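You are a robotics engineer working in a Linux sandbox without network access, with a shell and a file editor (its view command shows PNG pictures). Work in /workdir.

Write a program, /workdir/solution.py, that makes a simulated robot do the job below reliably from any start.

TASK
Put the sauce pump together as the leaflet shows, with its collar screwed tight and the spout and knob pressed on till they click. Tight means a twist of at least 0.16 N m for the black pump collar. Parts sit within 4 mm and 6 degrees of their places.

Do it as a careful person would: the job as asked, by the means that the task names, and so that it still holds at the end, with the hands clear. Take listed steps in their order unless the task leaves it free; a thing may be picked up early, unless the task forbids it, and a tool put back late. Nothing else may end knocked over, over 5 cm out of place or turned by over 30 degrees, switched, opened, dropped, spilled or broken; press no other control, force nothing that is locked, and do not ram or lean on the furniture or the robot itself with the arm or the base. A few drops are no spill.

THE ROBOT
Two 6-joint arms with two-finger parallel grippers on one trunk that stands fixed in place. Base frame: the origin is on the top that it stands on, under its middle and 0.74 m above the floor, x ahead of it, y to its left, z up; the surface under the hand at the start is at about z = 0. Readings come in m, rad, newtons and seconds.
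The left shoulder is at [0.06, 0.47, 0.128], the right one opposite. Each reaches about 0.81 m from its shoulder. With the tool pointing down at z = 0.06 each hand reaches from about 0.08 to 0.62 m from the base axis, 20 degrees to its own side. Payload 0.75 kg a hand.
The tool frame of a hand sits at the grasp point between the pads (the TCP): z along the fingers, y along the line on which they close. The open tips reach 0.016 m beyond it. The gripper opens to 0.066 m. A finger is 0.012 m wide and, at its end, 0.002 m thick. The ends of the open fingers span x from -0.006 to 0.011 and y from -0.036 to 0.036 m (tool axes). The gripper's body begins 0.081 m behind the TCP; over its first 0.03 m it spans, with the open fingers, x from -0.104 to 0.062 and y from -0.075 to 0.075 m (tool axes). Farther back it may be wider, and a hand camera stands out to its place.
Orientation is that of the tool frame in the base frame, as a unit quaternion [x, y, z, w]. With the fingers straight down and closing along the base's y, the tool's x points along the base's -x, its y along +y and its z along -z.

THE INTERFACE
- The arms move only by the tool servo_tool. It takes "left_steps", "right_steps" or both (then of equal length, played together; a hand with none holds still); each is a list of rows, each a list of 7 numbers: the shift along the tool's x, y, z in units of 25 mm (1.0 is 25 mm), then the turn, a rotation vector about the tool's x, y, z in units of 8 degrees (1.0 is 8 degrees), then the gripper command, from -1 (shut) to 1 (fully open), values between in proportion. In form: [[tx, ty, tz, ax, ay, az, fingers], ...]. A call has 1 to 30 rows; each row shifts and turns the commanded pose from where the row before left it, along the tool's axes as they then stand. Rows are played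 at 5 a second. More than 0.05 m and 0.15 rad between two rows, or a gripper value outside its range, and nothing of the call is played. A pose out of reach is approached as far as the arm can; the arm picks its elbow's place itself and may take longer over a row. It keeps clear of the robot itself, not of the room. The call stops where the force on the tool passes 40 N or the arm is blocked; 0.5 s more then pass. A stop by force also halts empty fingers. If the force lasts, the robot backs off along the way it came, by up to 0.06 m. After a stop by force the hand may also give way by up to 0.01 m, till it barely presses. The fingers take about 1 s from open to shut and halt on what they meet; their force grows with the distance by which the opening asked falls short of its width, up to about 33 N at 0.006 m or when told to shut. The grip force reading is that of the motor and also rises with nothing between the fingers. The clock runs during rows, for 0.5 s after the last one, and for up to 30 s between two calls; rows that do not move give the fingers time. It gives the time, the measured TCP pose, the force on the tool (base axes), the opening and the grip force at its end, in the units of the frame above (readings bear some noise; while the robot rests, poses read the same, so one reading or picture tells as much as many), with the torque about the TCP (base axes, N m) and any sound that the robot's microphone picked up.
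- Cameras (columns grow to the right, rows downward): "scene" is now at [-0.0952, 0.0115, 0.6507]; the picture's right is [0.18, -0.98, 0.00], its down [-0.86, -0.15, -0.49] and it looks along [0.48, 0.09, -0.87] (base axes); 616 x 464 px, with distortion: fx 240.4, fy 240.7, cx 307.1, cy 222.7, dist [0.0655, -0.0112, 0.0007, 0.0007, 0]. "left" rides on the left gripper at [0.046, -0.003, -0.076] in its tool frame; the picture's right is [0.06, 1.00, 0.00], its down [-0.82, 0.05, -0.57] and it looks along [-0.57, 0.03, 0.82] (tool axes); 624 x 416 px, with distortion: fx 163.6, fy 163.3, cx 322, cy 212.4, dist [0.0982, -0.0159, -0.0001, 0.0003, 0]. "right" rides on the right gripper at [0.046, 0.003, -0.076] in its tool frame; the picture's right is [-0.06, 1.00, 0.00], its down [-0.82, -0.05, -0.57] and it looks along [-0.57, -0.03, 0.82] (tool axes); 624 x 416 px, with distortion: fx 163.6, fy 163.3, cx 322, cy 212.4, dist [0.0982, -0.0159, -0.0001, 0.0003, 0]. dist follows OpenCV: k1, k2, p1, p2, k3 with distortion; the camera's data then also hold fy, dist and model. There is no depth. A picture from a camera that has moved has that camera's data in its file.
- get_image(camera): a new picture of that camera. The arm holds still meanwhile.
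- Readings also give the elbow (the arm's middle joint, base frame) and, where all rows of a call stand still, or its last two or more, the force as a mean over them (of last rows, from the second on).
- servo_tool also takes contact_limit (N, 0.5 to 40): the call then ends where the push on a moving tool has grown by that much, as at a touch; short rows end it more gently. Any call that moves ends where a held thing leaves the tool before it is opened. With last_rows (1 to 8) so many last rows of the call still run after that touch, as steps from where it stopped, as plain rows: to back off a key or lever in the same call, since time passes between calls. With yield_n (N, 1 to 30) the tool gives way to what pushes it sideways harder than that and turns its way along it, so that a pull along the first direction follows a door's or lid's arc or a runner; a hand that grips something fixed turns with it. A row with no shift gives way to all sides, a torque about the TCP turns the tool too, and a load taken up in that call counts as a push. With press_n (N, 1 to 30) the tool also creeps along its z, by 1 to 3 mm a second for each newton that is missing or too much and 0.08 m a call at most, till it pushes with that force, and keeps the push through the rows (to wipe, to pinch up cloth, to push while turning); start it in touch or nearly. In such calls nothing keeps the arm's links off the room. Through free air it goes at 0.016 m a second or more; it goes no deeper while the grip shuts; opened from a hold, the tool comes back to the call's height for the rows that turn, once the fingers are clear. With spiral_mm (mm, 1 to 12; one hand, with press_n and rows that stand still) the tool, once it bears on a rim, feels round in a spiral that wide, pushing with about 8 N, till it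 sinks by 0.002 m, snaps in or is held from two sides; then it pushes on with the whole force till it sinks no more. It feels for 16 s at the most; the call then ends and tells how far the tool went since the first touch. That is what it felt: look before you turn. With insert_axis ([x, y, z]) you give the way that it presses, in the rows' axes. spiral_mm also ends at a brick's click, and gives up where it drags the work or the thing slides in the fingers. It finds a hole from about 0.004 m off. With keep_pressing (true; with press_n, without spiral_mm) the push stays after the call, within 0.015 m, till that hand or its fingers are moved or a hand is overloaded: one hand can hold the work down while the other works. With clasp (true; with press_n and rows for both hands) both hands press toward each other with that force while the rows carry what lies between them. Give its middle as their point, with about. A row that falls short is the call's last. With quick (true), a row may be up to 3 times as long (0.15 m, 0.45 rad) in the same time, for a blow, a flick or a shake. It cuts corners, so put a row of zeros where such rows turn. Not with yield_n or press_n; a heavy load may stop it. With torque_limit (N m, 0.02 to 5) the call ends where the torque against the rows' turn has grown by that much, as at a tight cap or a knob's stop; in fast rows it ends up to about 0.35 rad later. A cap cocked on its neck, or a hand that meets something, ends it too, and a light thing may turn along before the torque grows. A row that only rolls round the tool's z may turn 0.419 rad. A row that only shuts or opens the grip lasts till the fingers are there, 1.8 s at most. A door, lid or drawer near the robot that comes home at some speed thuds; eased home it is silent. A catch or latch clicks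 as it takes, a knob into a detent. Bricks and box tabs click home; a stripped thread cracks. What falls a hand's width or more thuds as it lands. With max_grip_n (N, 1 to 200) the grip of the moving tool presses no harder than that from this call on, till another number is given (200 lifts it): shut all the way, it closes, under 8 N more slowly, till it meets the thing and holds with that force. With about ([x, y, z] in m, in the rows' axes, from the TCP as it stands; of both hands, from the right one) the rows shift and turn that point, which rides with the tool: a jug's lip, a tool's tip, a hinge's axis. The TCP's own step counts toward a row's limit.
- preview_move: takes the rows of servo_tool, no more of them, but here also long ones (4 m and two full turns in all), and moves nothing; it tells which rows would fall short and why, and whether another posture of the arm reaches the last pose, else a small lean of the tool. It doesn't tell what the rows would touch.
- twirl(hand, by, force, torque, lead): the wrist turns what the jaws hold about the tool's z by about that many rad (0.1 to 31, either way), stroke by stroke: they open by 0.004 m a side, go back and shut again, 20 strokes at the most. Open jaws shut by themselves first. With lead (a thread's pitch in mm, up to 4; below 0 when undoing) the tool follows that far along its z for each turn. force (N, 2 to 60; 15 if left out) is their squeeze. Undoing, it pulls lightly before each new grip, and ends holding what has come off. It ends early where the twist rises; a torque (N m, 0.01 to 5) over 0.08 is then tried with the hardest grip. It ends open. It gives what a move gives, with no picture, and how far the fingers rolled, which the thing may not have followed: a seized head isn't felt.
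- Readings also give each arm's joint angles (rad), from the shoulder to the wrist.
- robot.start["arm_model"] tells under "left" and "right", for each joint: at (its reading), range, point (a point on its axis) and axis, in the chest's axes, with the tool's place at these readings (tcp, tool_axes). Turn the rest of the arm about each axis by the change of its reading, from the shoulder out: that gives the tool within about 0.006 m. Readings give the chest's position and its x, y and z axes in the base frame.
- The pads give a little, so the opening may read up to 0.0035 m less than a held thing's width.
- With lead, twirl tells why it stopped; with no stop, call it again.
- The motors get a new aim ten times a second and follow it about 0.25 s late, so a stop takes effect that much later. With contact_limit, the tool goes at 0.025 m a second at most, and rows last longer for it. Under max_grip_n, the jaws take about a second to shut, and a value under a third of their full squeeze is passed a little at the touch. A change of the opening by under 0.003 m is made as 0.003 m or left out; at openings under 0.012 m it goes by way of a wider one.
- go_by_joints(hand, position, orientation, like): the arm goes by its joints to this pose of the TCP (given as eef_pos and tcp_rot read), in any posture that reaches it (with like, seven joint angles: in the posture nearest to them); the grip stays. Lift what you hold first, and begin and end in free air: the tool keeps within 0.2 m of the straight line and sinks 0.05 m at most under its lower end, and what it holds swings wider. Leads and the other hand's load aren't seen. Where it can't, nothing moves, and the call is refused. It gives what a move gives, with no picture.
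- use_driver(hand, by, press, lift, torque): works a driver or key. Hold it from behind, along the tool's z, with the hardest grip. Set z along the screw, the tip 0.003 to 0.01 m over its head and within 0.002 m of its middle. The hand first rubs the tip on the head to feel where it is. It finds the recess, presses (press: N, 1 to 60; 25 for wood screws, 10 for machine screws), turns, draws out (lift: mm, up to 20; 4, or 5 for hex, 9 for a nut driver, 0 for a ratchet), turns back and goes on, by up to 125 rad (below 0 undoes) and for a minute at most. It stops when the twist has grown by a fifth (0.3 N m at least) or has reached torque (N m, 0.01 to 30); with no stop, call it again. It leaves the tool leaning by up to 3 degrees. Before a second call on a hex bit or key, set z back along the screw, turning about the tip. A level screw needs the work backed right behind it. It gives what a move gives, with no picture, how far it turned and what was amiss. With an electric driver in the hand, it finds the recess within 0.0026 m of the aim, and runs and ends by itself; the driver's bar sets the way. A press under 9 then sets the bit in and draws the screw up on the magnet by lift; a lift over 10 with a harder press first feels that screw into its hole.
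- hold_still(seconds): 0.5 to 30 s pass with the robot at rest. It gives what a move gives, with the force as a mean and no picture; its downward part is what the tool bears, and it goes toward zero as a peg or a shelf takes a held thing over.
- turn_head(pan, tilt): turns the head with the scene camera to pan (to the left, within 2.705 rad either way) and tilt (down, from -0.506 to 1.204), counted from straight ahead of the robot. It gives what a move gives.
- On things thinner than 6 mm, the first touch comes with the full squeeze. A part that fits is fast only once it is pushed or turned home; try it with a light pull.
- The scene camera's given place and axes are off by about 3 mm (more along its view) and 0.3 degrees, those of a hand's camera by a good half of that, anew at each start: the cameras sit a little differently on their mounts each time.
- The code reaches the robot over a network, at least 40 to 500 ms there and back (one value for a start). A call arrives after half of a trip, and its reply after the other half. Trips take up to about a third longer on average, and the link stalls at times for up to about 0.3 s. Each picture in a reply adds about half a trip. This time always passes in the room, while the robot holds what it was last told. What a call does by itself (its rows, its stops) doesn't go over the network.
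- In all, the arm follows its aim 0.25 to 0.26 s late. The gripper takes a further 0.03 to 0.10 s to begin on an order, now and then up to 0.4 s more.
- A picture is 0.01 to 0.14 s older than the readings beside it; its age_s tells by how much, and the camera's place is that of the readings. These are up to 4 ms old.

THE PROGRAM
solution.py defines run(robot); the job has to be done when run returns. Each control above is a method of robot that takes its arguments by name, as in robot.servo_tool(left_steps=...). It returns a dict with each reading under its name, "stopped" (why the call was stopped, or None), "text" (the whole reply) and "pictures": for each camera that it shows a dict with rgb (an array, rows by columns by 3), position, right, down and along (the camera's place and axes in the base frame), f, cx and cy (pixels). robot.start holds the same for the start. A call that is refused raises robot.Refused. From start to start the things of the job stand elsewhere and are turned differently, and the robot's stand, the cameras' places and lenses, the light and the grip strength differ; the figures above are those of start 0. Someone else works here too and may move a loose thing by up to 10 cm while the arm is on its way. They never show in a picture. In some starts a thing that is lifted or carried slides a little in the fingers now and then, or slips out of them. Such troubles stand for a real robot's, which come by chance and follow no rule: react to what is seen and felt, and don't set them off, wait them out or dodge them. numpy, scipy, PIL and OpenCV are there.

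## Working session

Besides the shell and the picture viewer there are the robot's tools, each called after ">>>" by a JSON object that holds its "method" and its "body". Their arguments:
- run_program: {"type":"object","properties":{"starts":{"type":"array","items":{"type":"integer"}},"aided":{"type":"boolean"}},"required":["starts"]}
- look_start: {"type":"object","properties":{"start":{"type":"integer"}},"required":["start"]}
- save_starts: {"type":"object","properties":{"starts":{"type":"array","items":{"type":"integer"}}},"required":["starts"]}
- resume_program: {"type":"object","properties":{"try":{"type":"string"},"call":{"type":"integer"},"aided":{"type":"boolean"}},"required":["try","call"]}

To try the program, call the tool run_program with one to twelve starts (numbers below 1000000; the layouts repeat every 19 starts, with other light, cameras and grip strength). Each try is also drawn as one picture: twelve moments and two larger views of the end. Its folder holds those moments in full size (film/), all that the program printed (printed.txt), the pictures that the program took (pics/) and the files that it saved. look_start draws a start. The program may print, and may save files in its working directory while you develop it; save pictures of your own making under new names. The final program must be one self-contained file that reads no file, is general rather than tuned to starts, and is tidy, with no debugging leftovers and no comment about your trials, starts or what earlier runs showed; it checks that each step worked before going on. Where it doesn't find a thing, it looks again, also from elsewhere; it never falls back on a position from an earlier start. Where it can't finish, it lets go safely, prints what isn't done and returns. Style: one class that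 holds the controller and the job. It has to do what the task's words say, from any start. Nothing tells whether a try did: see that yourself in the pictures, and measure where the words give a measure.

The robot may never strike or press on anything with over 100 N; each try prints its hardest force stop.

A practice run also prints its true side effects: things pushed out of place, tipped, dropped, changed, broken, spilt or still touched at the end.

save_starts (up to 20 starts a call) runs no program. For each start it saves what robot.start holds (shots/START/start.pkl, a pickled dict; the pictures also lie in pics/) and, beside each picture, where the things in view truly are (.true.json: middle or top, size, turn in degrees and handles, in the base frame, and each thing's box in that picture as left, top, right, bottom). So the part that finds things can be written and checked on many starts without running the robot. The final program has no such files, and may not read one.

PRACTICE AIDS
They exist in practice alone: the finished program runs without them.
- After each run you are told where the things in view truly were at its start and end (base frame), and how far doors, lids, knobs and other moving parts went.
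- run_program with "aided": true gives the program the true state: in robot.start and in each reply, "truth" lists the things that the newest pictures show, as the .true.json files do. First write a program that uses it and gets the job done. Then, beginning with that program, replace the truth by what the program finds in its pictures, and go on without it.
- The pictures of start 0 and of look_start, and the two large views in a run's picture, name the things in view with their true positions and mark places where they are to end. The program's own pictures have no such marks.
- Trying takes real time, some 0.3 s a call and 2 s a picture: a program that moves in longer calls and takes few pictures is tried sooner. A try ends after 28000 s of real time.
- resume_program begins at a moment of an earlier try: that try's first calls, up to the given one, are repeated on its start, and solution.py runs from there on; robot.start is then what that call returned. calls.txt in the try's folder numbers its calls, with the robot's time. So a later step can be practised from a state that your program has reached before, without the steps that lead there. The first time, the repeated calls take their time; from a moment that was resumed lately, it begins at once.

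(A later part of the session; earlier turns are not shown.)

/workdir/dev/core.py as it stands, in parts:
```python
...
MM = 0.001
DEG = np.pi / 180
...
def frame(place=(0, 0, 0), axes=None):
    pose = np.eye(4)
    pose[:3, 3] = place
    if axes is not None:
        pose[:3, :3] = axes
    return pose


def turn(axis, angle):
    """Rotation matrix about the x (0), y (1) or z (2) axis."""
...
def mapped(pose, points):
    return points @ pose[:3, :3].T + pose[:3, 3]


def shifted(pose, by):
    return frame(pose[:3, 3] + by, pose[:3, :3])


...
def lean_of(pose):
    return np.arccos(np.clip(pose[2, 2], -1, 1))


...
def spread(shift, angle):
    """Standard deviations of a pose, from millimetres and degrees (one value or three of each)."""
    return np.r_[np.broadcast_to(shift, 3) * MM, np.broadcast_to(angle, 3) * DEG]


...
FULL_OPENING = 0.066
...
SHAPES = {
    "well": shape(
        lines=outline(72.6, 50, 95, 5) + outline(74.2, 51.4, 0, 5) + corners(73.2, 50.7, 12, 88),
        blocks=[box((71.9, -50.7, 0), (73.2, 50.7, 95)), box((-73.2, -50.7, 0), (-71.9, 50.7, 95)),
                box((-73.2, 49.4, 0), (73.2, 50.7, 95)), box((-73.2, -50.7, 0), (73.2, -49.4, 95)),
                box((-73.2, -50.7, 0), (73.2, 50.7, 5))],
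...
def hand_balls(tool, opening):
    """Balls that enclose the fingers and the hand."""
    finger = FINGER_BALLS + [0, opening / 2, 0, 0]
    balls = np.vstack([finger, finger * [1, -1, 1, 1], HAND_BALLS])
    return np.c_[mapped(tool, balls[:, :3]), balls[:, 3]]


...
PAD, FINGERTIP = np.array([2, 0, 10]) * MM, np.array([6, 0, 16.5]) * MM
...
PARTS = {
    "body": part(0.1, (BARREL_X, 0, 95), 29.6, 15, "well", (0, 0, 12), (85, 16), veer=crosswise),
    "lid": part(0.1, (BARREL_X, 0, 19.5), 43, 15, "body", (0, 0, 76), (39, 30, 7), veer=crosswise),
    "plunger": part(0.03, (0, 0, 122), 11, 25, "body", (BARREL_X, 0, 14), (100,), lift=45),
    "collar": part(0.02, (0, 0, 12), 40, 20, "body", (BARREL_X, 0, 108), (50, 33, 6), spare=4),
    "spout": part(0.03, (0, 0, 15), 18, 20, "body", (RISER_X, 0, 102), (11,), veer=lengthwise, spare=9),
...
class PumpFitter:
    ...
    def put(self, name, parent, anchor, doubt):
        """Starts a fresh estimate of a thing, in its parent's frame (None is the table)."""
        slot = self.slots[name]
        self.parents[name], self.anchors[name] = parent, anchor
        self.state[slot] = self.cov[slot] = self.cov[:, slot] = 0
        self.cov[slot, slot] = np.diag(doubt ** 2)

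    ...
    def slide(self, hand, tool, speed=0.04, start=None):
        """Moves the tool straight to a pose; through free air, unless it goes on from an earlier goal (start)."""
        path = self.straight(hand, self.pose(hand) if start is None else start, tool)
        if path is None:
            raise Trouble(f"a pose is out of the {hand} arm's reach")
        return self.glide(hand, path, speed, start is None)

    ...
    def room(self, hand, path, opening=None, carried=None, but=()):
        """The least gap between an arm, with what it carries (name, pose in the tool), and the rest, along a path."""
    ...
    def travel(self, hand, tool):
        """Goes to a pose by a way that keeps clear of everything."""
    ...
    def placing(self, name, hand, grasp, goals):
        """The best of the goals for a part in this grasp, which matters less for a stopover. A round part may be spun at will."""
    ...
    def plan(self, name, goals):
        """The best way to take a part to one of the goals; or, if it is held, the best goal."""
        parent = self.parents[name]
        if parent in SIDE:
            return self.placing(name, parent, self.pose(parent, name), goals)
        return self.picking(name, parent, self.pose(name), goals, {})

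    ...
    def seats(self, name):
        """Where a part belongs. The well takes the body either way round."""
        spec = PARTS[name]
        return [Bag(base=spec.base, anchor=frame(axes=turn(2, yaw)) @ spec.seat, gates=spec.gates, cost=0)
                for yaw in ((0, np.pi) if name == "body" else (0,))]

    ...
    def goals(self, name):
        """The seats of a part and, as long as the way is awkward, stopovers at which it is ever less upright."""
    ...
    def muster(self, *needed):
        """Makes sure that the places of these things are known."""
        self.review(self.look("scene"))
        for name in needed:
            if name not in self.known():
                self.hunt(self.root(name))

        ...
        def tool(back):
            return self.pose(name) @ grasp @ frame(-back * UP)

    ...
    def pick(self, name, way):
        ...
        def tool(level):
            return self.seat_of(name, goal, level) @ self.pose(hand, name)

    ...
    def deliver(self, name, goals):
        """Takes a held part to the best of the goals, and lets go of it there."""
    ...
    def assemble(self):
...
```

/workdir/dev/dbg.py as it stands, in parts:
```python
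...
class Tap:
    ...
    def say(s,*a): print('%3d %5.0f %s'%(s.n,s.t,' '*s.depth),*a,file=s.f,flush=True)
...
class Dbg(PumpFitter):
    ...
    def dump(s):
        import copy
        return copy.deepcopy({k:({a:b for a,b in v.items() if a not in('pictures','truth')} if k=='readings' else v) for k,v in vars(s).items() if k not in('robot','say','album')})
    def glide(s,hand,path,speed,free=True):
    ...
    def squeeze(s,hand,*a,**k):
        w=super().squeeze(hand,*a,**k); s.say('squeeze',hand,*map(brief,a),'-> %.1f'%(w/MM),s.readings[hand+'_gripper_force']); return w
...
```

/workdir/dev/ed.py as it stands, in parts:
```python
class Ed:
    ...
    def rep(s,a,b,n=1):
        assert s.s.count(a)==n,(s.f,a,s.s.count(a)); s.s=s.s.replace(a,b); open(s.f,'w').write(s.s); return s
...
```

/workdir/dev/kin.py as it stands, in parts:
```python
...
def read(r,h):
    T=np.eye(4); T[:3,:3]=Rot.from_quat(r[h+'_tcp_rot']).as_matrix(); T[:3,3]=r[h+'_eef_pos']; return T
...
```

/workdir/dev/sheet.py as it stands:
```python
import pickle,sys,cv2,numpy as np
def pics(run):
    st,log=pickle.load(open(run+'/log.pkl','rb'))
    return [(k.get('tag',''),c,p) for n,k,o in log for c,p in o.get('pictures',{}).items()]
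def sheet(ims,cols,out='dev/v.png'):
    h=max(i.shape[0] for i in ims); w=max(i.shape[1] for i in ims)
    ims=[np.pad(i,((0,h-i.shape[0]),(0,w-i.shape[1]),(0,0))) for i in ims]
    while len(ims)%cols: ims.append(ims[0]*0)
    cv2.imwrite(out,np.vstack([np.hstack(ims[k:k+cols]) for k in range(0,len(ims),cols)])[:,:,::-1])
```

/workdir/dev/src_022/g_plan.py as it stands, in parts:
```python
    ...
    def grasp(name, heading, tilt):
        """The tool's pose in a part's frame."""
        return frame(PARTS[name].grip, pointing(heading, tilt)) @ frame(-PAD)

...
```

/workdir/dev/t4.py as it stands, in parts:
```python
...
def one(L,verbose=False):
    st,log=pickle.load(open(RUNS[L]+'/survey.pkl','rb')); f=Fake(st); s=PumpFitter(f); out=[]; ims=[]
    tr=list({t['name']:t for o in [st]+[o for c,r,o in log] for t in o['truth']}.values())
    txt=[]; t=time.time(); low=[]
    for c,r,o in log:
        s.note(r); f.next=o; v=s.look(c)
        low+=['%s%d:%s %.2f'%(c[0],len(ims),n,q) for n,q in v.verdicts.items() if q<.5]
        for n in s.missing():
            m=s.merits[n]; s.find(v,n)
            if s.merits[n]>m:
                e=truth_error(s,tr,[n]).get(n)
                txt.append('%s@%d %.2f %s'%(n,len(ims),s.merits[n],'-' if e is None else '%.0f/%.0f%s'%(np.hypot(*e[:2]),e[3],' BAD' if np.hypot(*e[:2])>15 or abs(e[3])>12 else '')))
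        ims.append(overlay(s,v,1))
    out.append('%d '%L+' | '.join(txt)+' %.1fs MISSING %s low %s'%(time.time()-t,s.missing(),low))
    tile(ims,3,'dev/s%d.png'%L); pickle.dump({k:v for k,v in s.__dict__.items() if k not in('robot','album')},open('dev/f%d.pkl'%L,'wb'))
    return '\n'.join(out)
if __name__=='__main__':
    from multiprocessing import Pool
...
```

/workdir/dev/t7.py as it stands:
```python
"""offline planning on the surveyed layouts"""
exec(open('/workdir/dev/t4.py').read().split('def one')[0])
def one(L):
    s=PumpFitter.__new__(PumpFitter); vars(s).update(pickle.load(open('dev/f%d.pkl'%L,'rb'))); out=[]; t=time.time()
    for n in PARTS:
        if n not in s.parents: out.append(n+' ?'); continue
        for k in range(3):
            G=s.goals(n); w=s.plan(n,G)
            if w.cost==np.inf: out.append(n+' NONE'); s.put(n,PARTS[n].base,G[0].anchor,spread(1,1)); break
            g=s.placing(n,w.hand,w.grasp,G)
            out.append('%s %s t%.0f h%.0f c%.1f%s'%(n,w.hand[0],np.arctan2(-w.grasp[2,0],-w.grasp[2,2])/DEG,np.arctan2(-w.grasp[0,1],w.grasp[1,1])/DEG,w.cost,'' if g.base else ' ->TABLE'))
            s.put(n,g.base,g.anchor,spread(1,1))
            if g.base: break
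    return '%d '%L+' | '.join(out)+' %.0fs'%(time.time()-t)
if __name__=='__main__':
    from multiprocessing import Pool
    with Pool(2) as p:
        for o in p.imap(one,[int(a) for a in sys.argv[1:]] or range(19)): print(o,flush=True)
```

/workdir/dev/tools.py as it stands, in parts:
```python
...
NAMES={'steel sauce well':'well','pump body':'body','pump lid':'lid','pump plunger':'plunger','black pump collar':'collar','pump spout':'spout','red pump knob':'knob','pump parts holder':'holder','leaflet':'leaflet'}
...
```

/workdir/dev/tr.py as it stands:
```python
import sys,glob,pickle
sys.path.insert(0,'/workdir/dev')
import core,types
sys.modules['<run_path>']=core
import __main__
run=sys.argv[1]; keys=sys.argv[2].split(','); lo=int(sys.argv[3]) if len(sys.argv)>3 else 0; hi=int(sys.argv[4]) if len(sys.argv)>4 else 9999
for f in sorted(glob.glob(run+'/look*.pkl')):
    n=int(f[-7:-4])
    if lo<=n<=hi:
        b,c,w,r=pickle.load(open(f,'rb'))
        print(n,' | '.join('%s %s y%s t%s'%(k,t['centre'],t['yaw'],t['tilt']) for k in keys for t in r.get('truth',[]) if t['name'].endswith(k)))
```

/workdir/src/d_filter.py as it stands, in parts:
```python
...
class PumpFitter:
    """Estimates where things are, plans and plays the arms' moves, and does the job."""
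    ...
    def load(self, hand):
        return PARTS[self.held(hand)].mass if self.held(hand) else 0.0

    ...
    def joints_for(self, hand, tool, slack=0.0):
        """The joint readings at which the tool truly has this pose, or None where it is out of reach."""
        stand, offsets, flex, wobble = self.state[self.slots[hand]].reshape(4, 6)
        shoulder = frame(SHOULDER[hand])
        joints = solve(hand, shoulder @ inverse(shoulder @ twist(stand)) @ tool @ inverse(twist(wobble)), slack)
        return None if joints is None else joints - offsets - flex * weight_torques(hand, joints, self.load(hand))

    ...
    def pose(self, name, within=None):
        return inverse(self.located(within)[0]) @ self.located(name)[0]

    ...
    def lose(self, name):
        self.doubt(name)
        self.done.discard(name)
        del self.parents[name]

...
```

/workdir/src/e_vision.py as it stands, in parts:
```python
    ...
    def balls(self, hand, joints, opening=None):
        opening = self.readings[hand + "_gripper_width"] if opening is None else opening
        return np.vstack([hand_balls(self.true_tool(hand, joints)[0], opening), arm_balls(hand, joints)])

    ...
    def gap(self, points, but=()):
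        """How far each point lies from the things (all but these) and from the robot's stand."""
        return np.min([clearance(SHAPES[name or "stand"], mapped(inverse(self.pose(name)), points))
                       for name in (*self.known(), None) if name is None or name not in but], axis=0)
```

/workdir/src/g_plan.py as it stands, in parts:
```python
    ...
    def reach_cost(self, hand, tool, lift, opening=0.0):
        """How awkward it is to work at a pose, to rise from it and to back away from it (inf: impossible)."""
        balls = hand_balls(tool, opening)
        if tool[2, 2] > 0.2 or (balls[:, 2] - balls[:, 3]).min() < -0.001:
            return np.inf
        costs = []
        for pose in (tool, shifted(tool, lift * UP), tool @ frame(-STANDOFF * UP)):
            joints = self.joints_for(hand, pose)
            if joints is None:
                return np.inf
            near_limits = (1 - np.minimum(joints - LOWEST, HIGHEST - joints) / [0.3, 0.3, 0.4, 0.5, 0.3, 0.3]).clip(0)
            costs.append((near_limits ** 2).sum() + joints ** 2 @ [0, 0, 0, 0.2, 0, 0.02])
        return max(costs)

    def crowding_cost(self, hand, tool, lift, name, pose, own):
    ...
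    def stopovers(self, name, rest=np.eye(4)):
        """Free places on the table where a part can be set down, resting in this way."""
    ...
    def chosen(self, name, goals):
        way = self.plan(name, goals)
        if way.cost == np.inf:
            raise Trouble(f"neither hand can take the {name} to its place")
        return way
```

```bash
cd /workdir && cat > dev/h4.py <<'EOF'
"""offline planning from random dropped poses. usage: h4.py SEED name.."""
exec(open('/workdir/dev/t4.py').read().split('def one')[0])
def one(a):
    L,name,k=a; rng=np.random.default_rng(L*100+k)
    s=PumpFitter.__new__(PumpFitter); vars(s).update(pickle.load(open('dev/f%d.pkl'%L,'rb'))); t=time.time(); rest=SHAPES[name].rests[k]
    for n in PARTS:
        if n==name: break
        g=min(s.goals(n)[:2],key=lambda g:g.cost) if n=='body' else s.seats(n)[0]; s.put(n,g.base,g.anchor,spread(1,1))
    a,b=s.pose(name)[:3,3]*[1,1,0],s.pose('well')[:3,3]
    while True:
        P=frame(a+(b-a)*rng.random()+rng.normal(0,.06,3)*[1,1,0],turn(2,rng.uniform(0,7)))@rest
        if s.gap(mapped(P,SHAPES[name].skin),[name]).min()>.005: break
    s.put(name,None,P,spread(1,1)); out=['%d %s lean %.0f at %s gap %.0f'%(L,name,lean_of(P)/DEG,np.round(P[:2,3],2),s.gap(mapped(P,SHAPES[name].skin),[name]).min()/MM)]; t=time.time()
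    for k in range(5):
        G=s.goals(name); w=s.plan(name,G)
        if w.cost==np.inf: out.append('NONE'); break
        g=s.placing(name,w.hand,w.grasp,G)
        out.append('%s t%.0f h%.0f z%.0f c%.1f>%s'%(w.hand[0],np.arctan2(-w.grasp[2,0],-w.grasp[2,2])/DEG,np.arctan2(-w.grasp[0,1],w.grasp[1,1])/DEG,mapped(w.grasp,PAD)[2]/MM,w.cost,'SEAT' if g.base else '%.0f'%(lean_of(g.anchor)/DEG)))
        s.put(name,g.base,g.anchor,spread(1,1))
        if g.base: break
    return ' | '.join(out)+' %.0fs'%(time.time()-t)
if __name__=='__main__':
    from multiprocessing import Pool
    jobs=[(L,n,k) for n in sys.argv[2:] for k in range(1,len(SHAPES[n].rests)) for L in eval(sys.argv[1])]
    with Pool(2) as p:
        for o in p.imap(one,jobs): print(o,flush=True)
EOF
time timeout 280 python3 dev/t7.py | cut -c1-230; time timeout 280 python3 dev/h4.py "range(0,19,4)" plunger collar knob
```

```text
0 body r t15 h90 c0.1 | lid l t15 h60 c0.4 | plunger r t23 h120 c0.0 | collar l t23 h-75 c0.0 | spout r t15 h165 c0.1 | knob r t23 h105 c0.1 9s
1 body l t15 h90 c0.1 | lid l t15 h90 c0.1 | plunger r t23 h135 c0.0 | collar r t23 h135 c0.2 | spout r t15 h165 c0.1 | knob r t23 h150 c0.1 10s
2 body l t15 h-90 c0.1 | lid r t15 h90 c0.2 | plunger r t23 h150 c0.0 | collar r t15 h75 c0.0 | spout r t23 h15 c0.2 | knob l t23 h-60 c0.0 9s
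3 body l t15 h90 c0.1 | lid l t15 h90 c0.1 | plunger l t30 h30 c0.0 | collar l t15 h-105 c0.2 | spout r t23 h165 c0.0 | knob l t23 h-120 c0.0 11s
4 body l t15 h90 c0.2 | lid l t15 h90 c0.1 | plunger r t23 h150 c0.0 | collar r t23 h-0 c0.2 | spout r t15 h165 c0.1 | knob r t23 h120 c0.1 9s
5 body l t15 h-90 c0.1 | lid l t7 h-90 c0.3 | plunger r t23 h120 c0.0 | collar r t15 h105 c0.1 | spout r t15 h165 c0.2 | knob r t23 h-30 c0.2 9s
6 body l t15 h-90 c0.2 | lid l t15 h90 c0.2 | plunger l t30 h30 c0.0 | collar r t30 h30 c0.3 | spout l t30 h15 c0.4 | knob r t30 h45 c0.1 10s
7 body l t15 h-90 c0.8 ->TABLE | body r t15 h-90 c0.1 | lid r t30 h-60 c0.6 | plunger r t23 h105 c0.0 | collar r t15 h75 c0.0 | spout r t15 h-0 c0.1 | knob r t23 h60 c0.0 29s
8 body l t7 h-90 c0.2 | lid l t15 h-90 c0.0 | plunger r t23 h150 c0.0 | collar r t15 h60 c0.0 | spout r t15 h15 c0.2 | knob r t23 h180 c0.1 9s
9 body r t15 h-90 c0.1 | lid r t15 h-90 c0.1 | plunger r t30 h15 c0.2 | collar l t15 h-105 c0.8 ->TABLE | collar r t15 h90 c0.0 | spout l t15 h-165 c1.0 ->TABLE | spout r t15 h15 c0.2 | knob r t23 h75 c0.0 36s
10 body l t23 h-90 c0.1 | lid l t15 h-90 c0.1 | plunger r t30 h105 c0.1 | collar r t23 h60 c0.1 | spout r t30 h15 c0.6 | knob r t23 h75 c0.1 10s
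11 body l t15 h-90 c0.2 | lid l t15 h-90 c0.1 | plunger r t30 h135 c0.0 | collar l t15 h-60 c0.0 | spout r t23 h30 c0.7 | knob l t23 h-60 c0.0 8s
12 body l t15 h90 c0.1 | lid l t15 h90 c0.2 | plunger l t30 h-0 c0.0 | collar r t38 h-30 c0.6 | spout r t23 h165 c0.1 | knob l t23 h-90 c0.0 9s
13 body l t15 h90 c0.1 | lid l t15 h90 c0.1 | plunger r t30 h120 c0.0 | collar r t15 h60 c0.1 | spout r t23 h-150 c0.6 | knob l t30 h-45 c0.0 8s
14 body l t15 h-90 c0.1 | lid l t15 h90 c0.1 | plunger r t23 h120 c0.0 | collar r t15 h60 c0.0 | spout r t15 h165 c0.1 | knob r t23 h75 c0.1 8s
15 body l t15 h-90 c0.1 | lid l t7 h-105 c0.4 | plunger r t23 h120 c0.0 | collar r t23 h45 c0.1 | spout r t23 h15 c0.2 | knob r t23 h90 c0.1 10s
16 body l t15 h-90 c0.1 | lid l t15 h-90 c0.1 | plunger r t23 h105 c0.0 | collar r t23 h45 c0.2 | spout r t15 h165 c0.1 | knob r t23 h120 c0.1 10s
17 body l t15 h-90 c0.1 | lid l t15 h90 c0.1 | plunger r t30 h120 c0.0 | collar r t15 h75 c0.1 | spout r t15 h165 c0.1 | knob r t23 h75 c0.0 9s
18 body l t15 h-105 c0.2 | lid l t15 h-90 c0.1 | plunger r t23 h135 c0.0 | collar r t23 h-135 c0.2 | spout r t23 h-0 c0.2 | knob r t23 h30 c0.0 11s
0 plunger lean 88 at [ 0.4  -0.14] gap 24 | r t98 h-75 z122 c3.2>0 | r t23 h-150 z122 c0.0>SEAT 4s
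4 plunger lean 88 at [ 0.23 -0.04] gap 7 | r t45 h-90 z122 c1.5>SEAT 3s
8 plunger lean 88 at [ 0.37 -0.07] gap 17 | l t68 h-105 z122 c2.1>SEAT 4s
12 plunger lean 88 at [0.23 0.  ] gap 16 | l t45 h-105 z122 c1.8>SEAT 5s
16 plunger lean 88 at [ 0.21 -0.35] gap 39 | r t45 h-75 z122 c0.5>SEAT 0s
0 collar lean 90 at [0.45 0.  ] gap 64 | l t68 h-105 z12 c2.9>SEAT 5s
4 collar lean 90 at [ 0.15 -0.22] gap 79 | r t45 h-105 z12 c1.0>SEAT 1s
8 collar lean 90 at [ 0.36 -0.22] gap 8 | r t45 h-105 z12 c2.9>SEAT 8s
12 collar lean 90 at [ 0.24 -0.09] gap 34 | r t60 h-105 z12 c2.0>SEAT 9s
16 collar lean 90 at [ 0.13 -0.26] gap 93 | r t45 h-75 z12 c0.8>SEAT 0s
0 collar lean 180 at [ 0.41 -0.02] gap 7 | l t135 h-0 z8 c5.9>90 | l t45 h-0 z12 c0.8>SEAT 24s
4 collar lean 180 at [ 0.11 -0.25] gap 102 | r t135 h-105 z8 c4.2>90 | r t45 h-90 z12 c0.9>SEAT 23s
8 collar lean 180 at [ 0.34 -0.25] gap 26 | r t135 h165 z8 c4.5>90 | r t45 h180 z12 c0.9>SEAT 25s
12 collar lean 180 at [ 0.19 -0.17] gap 109 | r t135 h-0 z8 c4.0>90 | r t45 h-0 z12 c0.7>SEAT 24s
16 collar lean 180 at [ 0.13 -0.06] gap 46 | r t135 h-45 z8 c5.5>90 | r t45 h-30 z12 c0.8>SEAT 30s
0 knob lean 59 at [ 0.25 -0.15] gap 55 | r t38 h-105 z21 c0.4>SEAT 0s
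4 knob lean 59 at [0.26 0.  ] gap 35 | l t30 h-90 z21 c0.1>SEAT 1s
8 knob lean 59 at [ 0.13 -0.11] gap 42 | r t23 h-105 z21 c0.8>SEAT 1s
12 knob lean 59 at [0.18 0.06] gap 66 | l t30 h-105 z21 c0.3>SEAT 1s
16 knob lean 59 at [ 0.2  -0.27] gap 88 | r t23 h-75 z21 c0.1>SEAT 1s
0 knob lean 98 at [ 0.29 -0.19] gap 42 | r t52 h-105 z21 c1.1>SEAT 4s
4 knob lean 98 at [ 0.19 -0.22] gap 76 | r t68 h-105 z21 c2.4>SEAT 6s
8 knob lean 98 at [ 0.17 -0.18] gap 59 | r t52 h-90 z21 c1.0>SEAT 4s
12 knob lean 98 at [0.08 0.09] gap 37 | l t75 h-105 z21 c4.2>SEAT 10s
16 knob lean 98 at [ 0.17 -0.06] gap 21 | l t120 h-75 z19 c4.8>59 | l t23 h-75 z21 c0.1>SEAT 44s
0 knob lean 180 at [ 0.17 -0.17] gap 125 | r t135 h120 z19 c4.0>98 | r t52 h120 z21 c1.0>SEAT 42s
4 knob lean 180 at [ 0.31 -0.12] gap 29 | l t135 h-0 z19 c4.3>98 | l t52 h-0 z21 c1.0>SEAT 54s
8 knob lean 180 at [ 0.18 -0.14] gap 15 | r t135 h165 z19 c4.7>98 | r t52 h150 z21 c1.0>SEAT 48s
real	1m56.434s
user	3m40.948s
sys	0m0.135s

real	4m40.011s
user	0m0.310s
sys	0m0.053s
```

```bash
cd /workdir && python3 - <<'EOF'
exec(open('dev/ed.py').read())
g=Ed('src/g_plan.py')
g.rep('''        balls = hand_balls(tool, opening)
        if tool[2, 2] > 0.2 or (balls[:, 2] - balls[:, 3]).min() < -0.001:
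''','''        over_table = (hand_balls(tool, opening) @ [0, 0, 1, -1]).min()
        if tool[2, 2] > 0.2 or over_table < -0.001:
''')
g.rep("        return max(costs)\n","        return max(costs) + max(0, 1 - over_table / 0.003)\n")
EOF
cat > dev/x5.py <<'EOF'

class Clumsy(Dbg):
    """practice only: drops or lays down parts on purpose, then lets the program recover"""
    def spoil(s,name,mode):
        rng=s.rng; s.say('SPOIL',name,mode)
        if mode=='drop':
            s.pick(name,s.chosen(name,s.goals(name))); hand=s.parents[name]; a,b=s.pose(name)[:3,3],s.pose('well')[:3,3]
            for _ in range(500):
                p=a+(b-a)*rng.uniform(.1,.9)+rng.normal(0,.03,3); p[2]=rng.uniform(.05,.16)
                P=frame(p,turn(2,rng.uniform(0,7))@turn(0,rng.choice([0,25])*DEG*(name!='lid'))@turn(2,rng.uniform(0,7))); tool=P@s.pose(hand,name); j=s.joints_for(hand,tool)
                if j is not None and s.reach_cost(hand,tool,.04)<.6 and s.room(hand,[j],None,(name,s.pose(name,hand)))[0]>.012: break
            s.travel(hand,tool); s.lose(name); s.grips[hand]=FULL_OPENING
            s.slide(hand,shifted(tool,[rng.normal(0,.01),rng.normal(0,.01),.03]),.08); s.squeeze(hand,FULL_OPENING)
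        else:
            for k in mode:
                s.muster(name); G=s.stopovers(name,SHAPES[name].rests[k]); s.pick(name,s.chosen(name,G)); s.deliver(name,G)
            s.lose(name); s.traces[name]=frame(s.traces[name][:3,3]+[rng.normal(0,.04),rng.normal(0,.04),.12])
        s.say('SPOILT',name,[(t['centre'],t['tilt']) for t in s.robot.last.get('truth',[]) if NAMES.get(t['name'])==name])
    def fit(s,name):
        if name in s.todo: s.muster('well',name); s.spoil(name,s.todo.pop(name))
        return super().fit(name)
def run(robot):
    s=Clumsy(robot); seed=int(robot.start['pictures']['scene']['rgb'].sum()); s.rng=np.random.default_rng(seed)
    s.todo=eval(open('/workdir/dev/todo.txt').read())
    try: s.assemble()
    except Exception as e: s.say(traceback.format_exc()); print('CRASH',repr(e))
    s.say('END',[(NAMES[t['name']],t['centre'],t['yaw'],t['tilt']) for t in s.robot.last.get('truth',[])])
EOF
echo "{'plunger':'drop','collar':[1],'spout':'drop','knob':[2]}" > dev/todo.txt
sed -i "s/if k not in('robot','say','album')})/if k not in('robot','say','album','rng')})/" dev/dbg.py
dev/build.sh dev/tools.py dev/dbg.py dev/x5.py && timeout 200 python3 dev/smoke.py 3 7
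```

```text
(3, 340, 87, '24s', 'lat', array([0.6, 1.1, 1.9]), 'F', 28, 'stirs', 0)
(7, 369, 99, '41s', 'lat', array([0.6, 1.2, 2.1]), 'F', 32, 'stirs', 0)
The pump is assembled.
The pump is assembled.
```

>>> {"method": "run_program", "body": {"starts": [1,2], "aided": true}}

```text
start 1: the program ran to its end; ended at 1373 s after 654 calls; force stops 0; side effects: none; picture: runs/026_start1/film.png
truly, at the start (base frame, m): steel sauce well middle [0.204, -0.043, 0.048], turned 78.0 degrees; pump body middle [0.44, 0.164, 0.057], turned 164.0 degrees; pump lid middle [0.176, 0.174, 0.012], turned 158.0 degrees; pump plunger middle [0.478, -0.255, 0.078], turned -111.0 degrees; black pump collar middle [0.226, -0.184, 0.01], turned -142.0 degrees; pump spout middle [0.447, -0.337, 0.05], turned -111.0 degrees; red pump knob middle [0.325, -0.012, 0.014], turned 33.0 degrees; pump parts holder middle [0.467, -0.283, 0.026], turned -111.0 degrees; leaflet middle [0.625, 0.028, 0.133], turned -90.0 degrees
truly, at the end (base frame, m): steel sauce well middle [0.205, -0.043, 0.048], turned 78.0 degrees; pump body middle [0.206, -0.042, 0.069], turned -102.0 degrees; pump lid middle [0.205, -0.042, 0.1], turned -102.0 degrees; pump plunger middle [0.212, -0.012, 0.098], turned -86.0 degrees; black pump collar middle [0.212, -0.012, 0.122], turned 140.0 degrees; pump spout middle [0.191, -0.109, 0.128], turned -104.0 degrees; red pump knob middle [0.212, -0.012, 0.172], turned 129.0 degrees; pump parts holder middle [0.468, -0.283, 0.026], turned -110.0 degrees
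The pump is assembled.

start 2: the program ran to its end; ended at 568 s after 252 calls; force stops 0; side effects: sp collar is still touched; picture: runs/026_start2/film.png
truly, at the start (base frame, m): steel sauce well middle [0.362, 0.013, 0.048], turned -162.0 degrees; pump body middle [0.381, 0.271, 0.057], turned -13.0 degrees; pump lid middle [0.126, 0.048, 0.012], turned 92.0 degrees; pump plunger middle [0.379, -0.189, 0.078], turned -116.0 degrees; black pump collar middle [0.213, -0.196, 0.01], turned 39.0 degrees; pump spout middle [0.34, -0.268, 0.05], turned -116.0 degrees; red pump knob middle [0.127, -0.121, 0.014], turned 91.0 degrees; pump parts holder middle [0.365, -0.216, 0.026], turned -116.0 degrees; leaflet middle [0.588, -0.015, 0.133], turned -95.0 degrees
truly, at the end (base frame, m): steel sauce well middle [0.363, 0.014, 0.048], turned -162.0 degrees; pump body middle [0.365, 0.013, 0.069], turned 19.0 degrees; pump lid middle [0.365, 0.009, 0.124], turned 12.0 degrees; pump plunger middle [0.335, 0.003, 0.098], turned -158.0 degrees; black pump collar middle [0.253, 0.504, 0.328], turned 133.0 degrees; pump spout middle [0.34, -0.268, 0.05], turned -116.0 degrees; red pump knob middle [0.125, -0.121, 0.014], turned 91.0 degrees; pump parts holder middle [0.365, -0.216, 0.026], turned -116.0 degrees
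Setback: row 29 steps farther than a row can; nothing moved
Setback: row 1 steps farther than a row can; nothing moved
Setback: row 1 steps farther than a row can; nothing moved
Setback: row 1 steps farther than a row can; nothing moved
Setback: row 1 steps farther than a row can; nothing moved
Setback: row 1 steps farther than a row can; nothing moved
Setback: row 1 steps farther than a row can; nothing moved
Setback: row 1 steps farther than a row can; nothing moved
Setback: row 1 steps farther than a row can; nothing moved
Setback: row 1 steps farther than a row can; nothing moved
Setback: row 1 steps farther than a row can; nothing moved
Setback: row 1 steps farther than a row can; nothing moved
Not done: collar, tightening, spout, knob
```

```bash
cd /workdir; grep -n "SPOIL\|>>\|!! [a-z_]* \|= ranked\|= chosen\|hunt\|= fit" runs/026_start2/log.txt | sed 's/  */ /g' | cut -c1-250 | head -60
```

```text
156: 80 183 = fit True 17.0s
243:131 283 = fit True 9.7s
245:132 283 SPOIL plunger drop
275:144 317 >> servo_tool None heard: thud, thud
278:145 319 SPOILT plunger [([0.232, -0.104, 0.011], 88)]
281:146 319 hunt plunger
288:149 329 = ranked {merit=0.6865 pose=[305.0 -117.3 9.2 y-99 l90.0] shown=.} {merit=0.6612 pose=[205.4 -102.1 -0.3 y-18 l4.5] shown=.} {merit=0.6031 pose=[239.3 -108.4 -0.3 y-16 l6.4] shown=.} 0.5s
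296:152 346 = ranked {merit=0.7401 pose=[304.0 -117.7 9.3 y-100 l88.8] shown=.} {merit=0.6145 pose=[351.6 -138.5 35.2 y-108 l105.3] shown=.} {merit=0.5112 pose=[285.3 12.8 84.8 y9 l17.4] shown=.} 1.6s
306:156 368 = ranked {merit=0.7467 pose=[304.2 -118.5 9.8 y-100 l89.3] shown=.} {merit=0.6791 pose=[167.9 -95.8 17.6 y78 l93.8] shown=.} {merit=0.5915 pose=[356.1 -140.7 7.5 y-108 l94.5] shown=.} 2.5s
399:215 499 = fit True 40.8s
403:216 499 SPOIL collar [1]
435:229 535 !! travel Refused('row 29 steps farther than a row can; nothing moved')
436:229 535 !! lower Refused('row 29 steps farther than a row can; nothing moved')
437:229 535 !! deliver Refused('row 29 steps farther than a row can; nothing moved')
451:230 535 !! travel Refused('row 1 steps farther than a row can; nothing moved')
452:230 535 !! lower Refused('row 1 steps farther than a row can; nothing moved')
453:230 535 !! deliver Refused('row 1 steps farther than a row can; nothing moved')
454:230 535 !! fit Refused('row 1 steps farther than a row can; nothing moved')
468:231 535 !! travel Refused('row 1 steps farther than a row can; nothing moved')
469:231 535 !! lower Refused('row 1 steps farther than a row can; nothing moved')
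470:231 535 !! deliver Refused('row 1 steps farther than a row can; nothing moved')
471:231 535 !! fit Refused('row 1 steps farther than a row can; nothing moved')
485:232 535 !! travel Refused('row 1 steps farther than a row can; nothing moved')
486:232 535 !! lower Refused('row 1 steps farther than a row can; nothing moved')
487:232 535 !! deliver Refused('row 1 steps farther than a row can; nothing moved')
488:232 535 !! fit Refused('row 1 steps farther than a row can; nothing moved')
502:233 535 !! travel Refused('row 1 steps farther than a row can; nothing moved')
503:233 535 !! lower Refused('row 1 steps farther than a row can; nothing moved')
504:233 535 !! deliver Refused('row 1 steps farther than a row can; nothing moved')
505:233 535 !! fit Refused('row 1 steps farther than a row can; nothing moved')
519:234 535 !! travel Refused('row 1 steps farther than a row can; nothing moved')
520:234 535 !! lower Refused('row 1 steps farther than a row can; nothing moved')
521:234 535 !! deliver Refused('row 1 steps farther than a row can; nothing moved')
522:234 535 !! fit Refused('row 1 steps farther than a row can; nothing moved')
536:235 535 !! travel Refused('row 1 steps farther than a row can; nothing moved')
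537:235 535 !! lower Refused('row 1 steps farther than a row can; nothing moved')
538:235 535 !! deliver Refused('row 1 steps farther than a row can; nothing moved')
539:235 535 !! fit Refused('row 1 steps farther than a row can; nothing moved')
553:236 535 !! travel Refused('row 1 steps farther than a row can; nothing moved')
554:236 535 !! lower Refused('row 1 steps farther than a row can; nothing moved')
555:236 535 !! deliver Refused('row 1 steps farther than a row can; nothing moved')
556:236 535 !! fit Refused('row 1 steps farther than a row can; nothing moved')
570:237 535 !! travel Refused('row 1 steps farther than a row can; nothing moved')
571:237 535 !! lower Refused('row 1 steps farther than a row can; nothing moved')
572:237 535 !! deliver Refused('row 1 steps farther than a row can; nothing moved')
573:237 535 !! fit Refused('row 1 steps farther than a row can; nothing moved')
587:238 535 !! travel Refused('row 1 steps farther than a row can; nothing moved')
588:238 535 !! lower Refused('row 1 steps farther than a row can; nothing moved')
589:238 535 !! deliver Refused('row 1 steps farther than a row can; nothing moved')
590:238 535 !! fit Refused('row 1 steps farther than a row can; nothing moved')
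600:238 535 !! travel Refused('row 1 steps farther than a row can; nothing moved')
601:238 535 !! lower Refused('row 1 steps farther than a row can; nothing moved')
602:238 535 !! deliver Refused('row 1 steps farther than a row can; nothing moved')
605:238 535 !! set_down Refused('row 1 steps farther than a row can; nothing moved')
```

View /workdir/runs/026_start2/film.png

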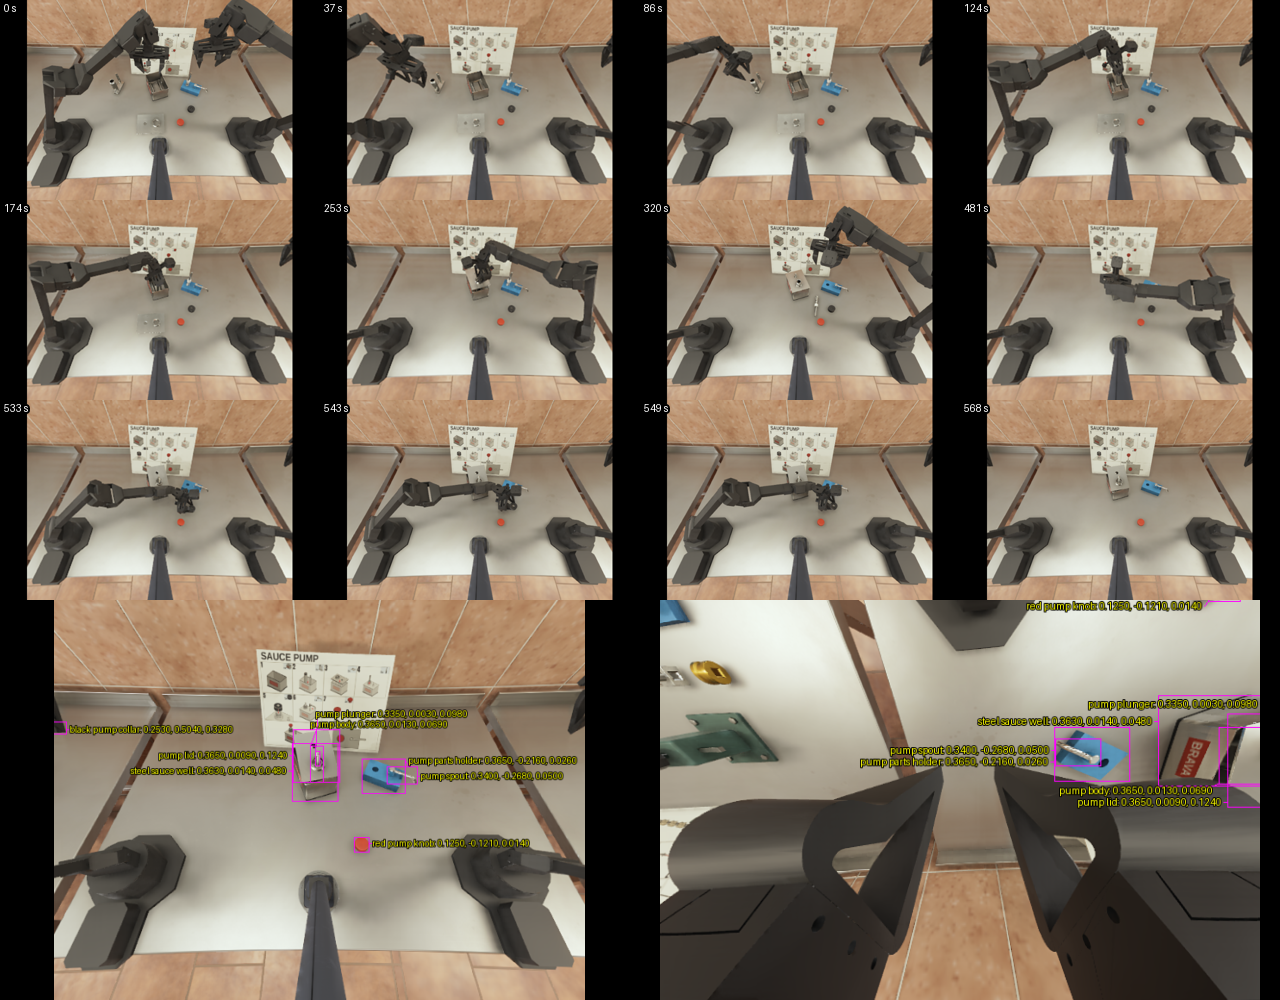

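```bash
cd /workdir && sed -n 185,243p runs/026_start2/log.txt | sed 's/  */ /g' | cut -c1-215; python3 dev/tr.py runs/026_start2 lid,body 100 260 | cut -c1-150 | head -50
```

```text
 93 216 = plan {base=body cost=0.03691 hand=right} 0.0s
 93 216 lower lid {base=body cost=0.03691 hand=right}
 93 216 park left
 93 216 travel right [333.7 2.2 178.3 y111 l165.3]
 94 224 glide right z 175.0 err [-0.8 -1.1 -3.8] 0.6 F [11.9 14.7 2.4] w 43.4 T -0.05
 95 224 look right well:0.82 lid:0.80 knob:0.84 | err body(-0.1 -0.6 1.1 -0.3 0.2) lid(-1.2 -1.2 -0.4 -0.0 -0.5)
 95 224 on well body [-0.2 -0.7 13.1 y-1 l0.2]
 95 224 in hand lid grip pt [ 2.4 0.2 10.5] axis [-0.259 0.008 -0.966] world [362.9 11.1 145.6 y18 l0.5]
 96 224 look scene well:0.90 holder:0.88 leaflet:0.89 body:0.88 lid:0.87 plunger:0.86 collar:0.89 spout:0.87 knob:0.89 | err lid(-1.2 -1.2 -0.3 -0.1 -0.5)
 96 224 in hand lid grip pt [ 2.4 0.2 10.5] axis [-0.259 0.008 -0.966] world [363.0 11.0 145.7 y18 l0.5]
 97 228 glide right z 173.1 err [ 1.4 0. -0.2] 0.3 F [10. 13.5 0.6] w 43.4 T -0.00
 98 230 push right z 171.7 err [0.1 0.4 2.5] 0.2 F [ 8.2 10.8 0.6] w 43.4 T 0.03
 99 231 push right z 166.1 err [-0.2 0.3 0.9] 0.2 F [10.7 14.4 0.7] w 43.4 T -0.00
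100 231 look right well:0.83 body:0.86 lid:0.81 | err body(0.0 -0.7 0.9 -0.1 0.2) lid(-1.1 0.4 -0.6 0.5 -0.7)
100 231 on well body [-0.1 -0.8 12.9 y-1 l0.2]
100 231 in hand lid grip pt [ 2.4 0.1 10.5] axis [-0.26 0.008 -0.966] world [363.6 12.2 135.4 y18 l0.3]
101 234 push right z 164.6 err [-1.6 1.1 -0.4] 0.5 F [10.6 15. 1.2] w 43.4 T 0.01
102 235 push right z 165.1 err [-1.7 0.8 0. ] 0.4 F [ 9. 11.3 1. ] w 43.4 T -0.04
103 237 push right z 165.6 err [-0.6 0. 0.5] 0.3 F [ 6.8 11. -1.6] w 43.4 T -0.05
104 238 push right z 165.9 err [0.7 0.3 0.8] 0.2 F [ 8.6 10.9 -0.5] w 43.4 T -0.01
105 240 push right z 163.2 err [ 0.7 -0.1 2.1] 0.2 F [ 9.3 12.7 1.1] w 43.4 T -0.01
106 242 push right z 158.9 err [ 0.6 -0.4 1.8] 0.1 F [ 8.3 12.4 1. ] w 43.4 T -0.05
107 242 look right well:0.88 body:0.85 lid:0.81 | err body(0.1 -0.7 0.8 -0.0 0.2) lid(-1.3 0.3 -0.6 -0.1 -0.8)
107 242 on well body [0.0 -0.9 12.8 y-1 l0.2]
107 242 in hand lid grip pt [ 2.4 0.1 10.5] axis [-0.26 0.008 -0.966] world [365.1 10.0 128.4 y18 l0.2]
108 244 push right z 158.7 err [ 0.8 -0.5 1.7] 0.2 F [ 8.5 10.6 0.5] w 43.4 T -0.04
109 246 push right z 158.0 err [ 0.8 -0.3 1. ] 0.2 F [ 9.7 12.8 1. ] w 43.4 T -0.06
110 248 push right z 158.1 err [ 0.7 -0.4 1.1] 0.2 F [ 8.8 10.8 0.6] w 43.4 T -0.03
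111 249 push right z 157.7 err [-0.6 0.6 0.7] 0.2 F [ 8.6 10.5 0.1] w 43.4 T -0.08
112 251 push right z 155.1 err [-0.4 0.4 2.1] 0.3 F [3.8 6.6 1.3] w 43.4 T -0.01
113 253 push right z 147.1 err [-0.8 -0. -1.9] 0.2 F [ 2.6 2.6 -1. ] w 43.4 T -0.02
114 254 push right z 143.3 err [-1.3 -0.3 -1.7] 0.1 F [1.2 1.6 0.8] w 43.4 T -0.03
115 256 push right z 140.5 err [-0.6 -0.5 -0.5] 0.4 F [-0.3 -0.6 0.3] w 43.4 T 0.01
116 258 push right z 134.7 err [ 0.2 0.1 -2.3] 0.1 F [-2.5 -1.8 -1.4] w 43.4 T -0.01
117 260 push right z 134.4 err [-0. -0.1 1.4] 0.2 F [0.7 2.3 1.2] w 43.4 T -0.01
118 260 look right well:0.88 body:0.82 lid:0.83 | err body(0.1 -0.7 0.8 0.1 0.3) lid(-0.7 0.9 -0.1 0.0 -0.7)
118 260 on well body [0.1 -0.9 12.8 y-0 l0.3]
118 260 in hand lid grip pt [ 2.4 0.1 10.5] axis [-0.261 0.008 -0.965] world [364.4 10.6 103.9 y18 l0.3]
119 263 push right z 134.0 err [0.9 0.4 1.1] 0.2 F [10.1 13.2 -0.1] w 43.4 T -0.04
120 264 push right z 134.3 err [0.9 0.2 1.3] 0.1 F [10.1 11.1 0.1] w 43.4 T -0.07
121 266 push right z 134.2 err [ 0.6 -0.1 1.2] 0.2 F [10.6 13.1 0.6] w 43.4 T -0.00
122 267 push right z 128.8 err [-0.9 -0.1 0.4] 0.3 F [2.3 2.2 1.9] w 43.4 T -0.02
123 269 push right z 123.9 err [-1.2 -0.3 -0.5] 0.2 F [-0.9 -1.4 0.9] w 43.4 T -0.03
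124 271 push right z 120.5 err [0. 0. 0.2] 0.3 F [1.8 1.5 1.5] w 43.4 T -0.03
125 273 push right z 118.1 err [ 0.1 -0.1 1.9] 0.3 F [ 4. 4.3 11.4] w 43.4 T -0.02
126 274 push right z 118.0 err [ 0.1 -0.2 5.8] 0.6 F [ 2.8 1.7 12.1] w 43.4 T 0.01
127 274 look right well:0.86 body:0.86 lid:0.79 | err lid(-1.2 0.3 0.3 -0.4 0.5)
127 274 in hand lid grip pt [ 2.4 0.1 10.5] axis [-0.261 0.007 -0.965] world [364.0 11.2 88.3 y19 l0.5]
127 274 sits lid {base=body cost=0.03691 hand=right}
127 274 = sits True 0.0s
127 274 let_go right
128 278 bear 0 [334.3 0.6 118.6 y110 l164.3] F [-3.9 -7.4 0.8] T [ 0.36 -0.36 -0.12] w 43.4 [('lid', [0.364, 0.013, 0.1], 0), ('plunger', [0.379, -0.189, 0.078], 0)]
129 280 squeeze right 0.0644 -> 64.5 0.0
130 283 push right z 171.7 err [-0.5 -0.5 1. ] 0.4 F [ 0.2 1.5 -5.1] w 64.5 T -0.02
131 283 look right well:0.86 leaflet:0.87 body:0.77 lid:0.83 knob:0.82 | err lid(-1.2 -0.2 -0.2 -0.2 0.3)
131 283 on body lid [1.1 0.3 75.0 y0 l0.4]
131 283 sits lid {base=body cost=0} 0.004
131 283 = sits True 0.0s
131 283 = fit True 9.7s
100 lid [0.363, 0.014, 0.148] y17.0 t1 | body [0.362, 0.013, 0.069] y18.0 t0
107 lid [0.365, 0.012, 0.141] y18.0 t1 | body [0.362, 0.013, 0.069] y18.0 t0
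118 lid [0.364, 0.012, 0.116] y18.0 t1 | body [0.362, 0.013, 0.069] y18.0 t0
127 lid [0.364, 0.013, 0.1] y19.0 t0 | body [0.362, 0.013, 0.069] y18.0 t0
131 lid [0.364, 0.013, 0.1] y19.0 t0 | body [0.362, 0.013, 0.069] y18.0 t0
132 lid [0.364, 0.013, 0.1] y19.0 t0 | body [0.362, 0.013, 0.069] y18.0 t0
134 lid [0.364, 0.013, 0.1] y19.0 t0 | body [0.362, 0.013, 0.069] y18.0 t0
136 lid [0.364, 0.013, 0.1] y19.0 t0 | body [0.362, 0.013, 0.069] y18.0 t0
139 lid [0.364, 0.013, 0.1] y19.0 t0 | body [0.362, 0.013, 0.069] y18.0 t0
142 lid [0.364, 0.013, 0.1] y19.0 t0 | body [0.362, 0.013, 0.069] y18.0 t0
146 lid [0.364, 0.013, 0.1] y19.0 t0 | body [0.362, 0.013, 0.069] y18.0 t0
149 lid [0.364, 0.013, 0.1] y19.0 t0 | body [0.362, 0.013, 0.069] y18.0 t0
152 lid [0.364, 0.013, 0.1] y19.0 t0 | body [0.362, 0.013, 0.069] y18.0 t0
156 lid [0.364, 0.013, 0.1] y19.0 t0 | body [0.362, 0.013, 0.069] y18.0 t0
160 lid [0.364, 0.013, 0.1] y19.0 t0 | body [0.362, 0.013, 0.069] y18.0 t0
162 lid [0.364, 0.013, 0.1] y19.0 t0 | body [0.362, 0.013, 0.069] y18.0 t0
165 lid [0.364, 0.013, 0.1] y19.0 t0 | body [0.362, 0.013, 0.069] y18.0 t0
167 lid [0.364, 0.013, 0.1] y19.0 t0 | body [0.362, 0.013, 0.069] y18.0 t0
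169 lid [0.364, 0.013, 0.1] y19.0 t0 | body [0.362, 0.013, 0.069] y18.0 t0
172 lid [0.364, 0.013, 0.1] y19.0 t0 | body [0.362, 0.013, 0.069] y18.0 t0
175 lid [0.364, 0.013, 0.1] y19.0 t0 | body [0.362, 0.013, 0.069] y18.0 t0
176 lid [0.364, 0.013, 0.1] y19.0 t0 | body [0.362, 0.013, 0.069] y18.0 t0
180 lid [0.364, 0.013, 0.1] y19.0 t0 | body [0.362, 0.013, 0.069] y18.0 t0
211 lid [0.364, 0.013, 0.1] y19.0 t0 | body [0.363, 0.013, 0.069] y18.0 t0
215 lid [0.365, 0.009, 0.124] y12.0 t15 | body [0.365, 0.013, 0.069] y19.0 t0
216 lid [0.365, 0.009, 0.124] y12.0 t15 | body [0.365, 0.013, 0.069] y19.0 t0
217 lid [0.365, 0.009, 0.124] y12.0 t15 | body [0.365, 0.013, 0.069] y19.0 t0
221 lid [0.365, 0.009, 0.124] y12.0 t15 | body [0.365, 0.013, 0.069] y19.0 t0
223 lid [0.365, 0.009, 0.124] y12.0 t15 | body [0.365, 0.013, 0.069] y19.0 t0
226 lid [0.365, 0.009, 0.124] y12.0 t15 | body [0.365, 0.013, 0.069] y19.0 t0
229 lid [0.365, 0.009, 0.124] y12.0 t15 | body [0.365, 0.013, 0.069] y19.0 t0
230 lid [0.365, 0.009, 0.124] y12.0 t15 | body [0.365, 0.013, 0.069] y19.0 t0
231 lid [0.365, 0.009, 0.124] y12.0 t15 | body [0.365, 0.013, 0.069] y19.0 t0
232 lid [0.365, 0.009, 0.124] y12.0 t15 | body [0.365, 0.013, 0.069] y19.0 t0
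233 lid [0.365, 0.009, 0.124] y12.0 t15 | body [0.365, 0.013, 0.069] y19.0 t0
234 lid [0.365, 0.009, 0.124] y12.0 t15 | body [0.365, 0.013, 0.069] y19.0 t0
235 lid [0.365, 0.009, 0.124] y12.0 t15 | body [0.365, 0.013, 0.069] y19.0 t0
236 lid [0.365, 0.009, 0.124] y12.0 t15 | body [0.365, 0.013, 0.069] y19.0 t0
237 lid [0.365, 0.009, 0.124] y12.0 t15 | body [0.365, 0.013, 0.069] y19.0 t0
238 lid [0.365, 0.009, 0.124] y12.0 t15 | body [0.365, 0.013, 0.069] y19.0 t0
```

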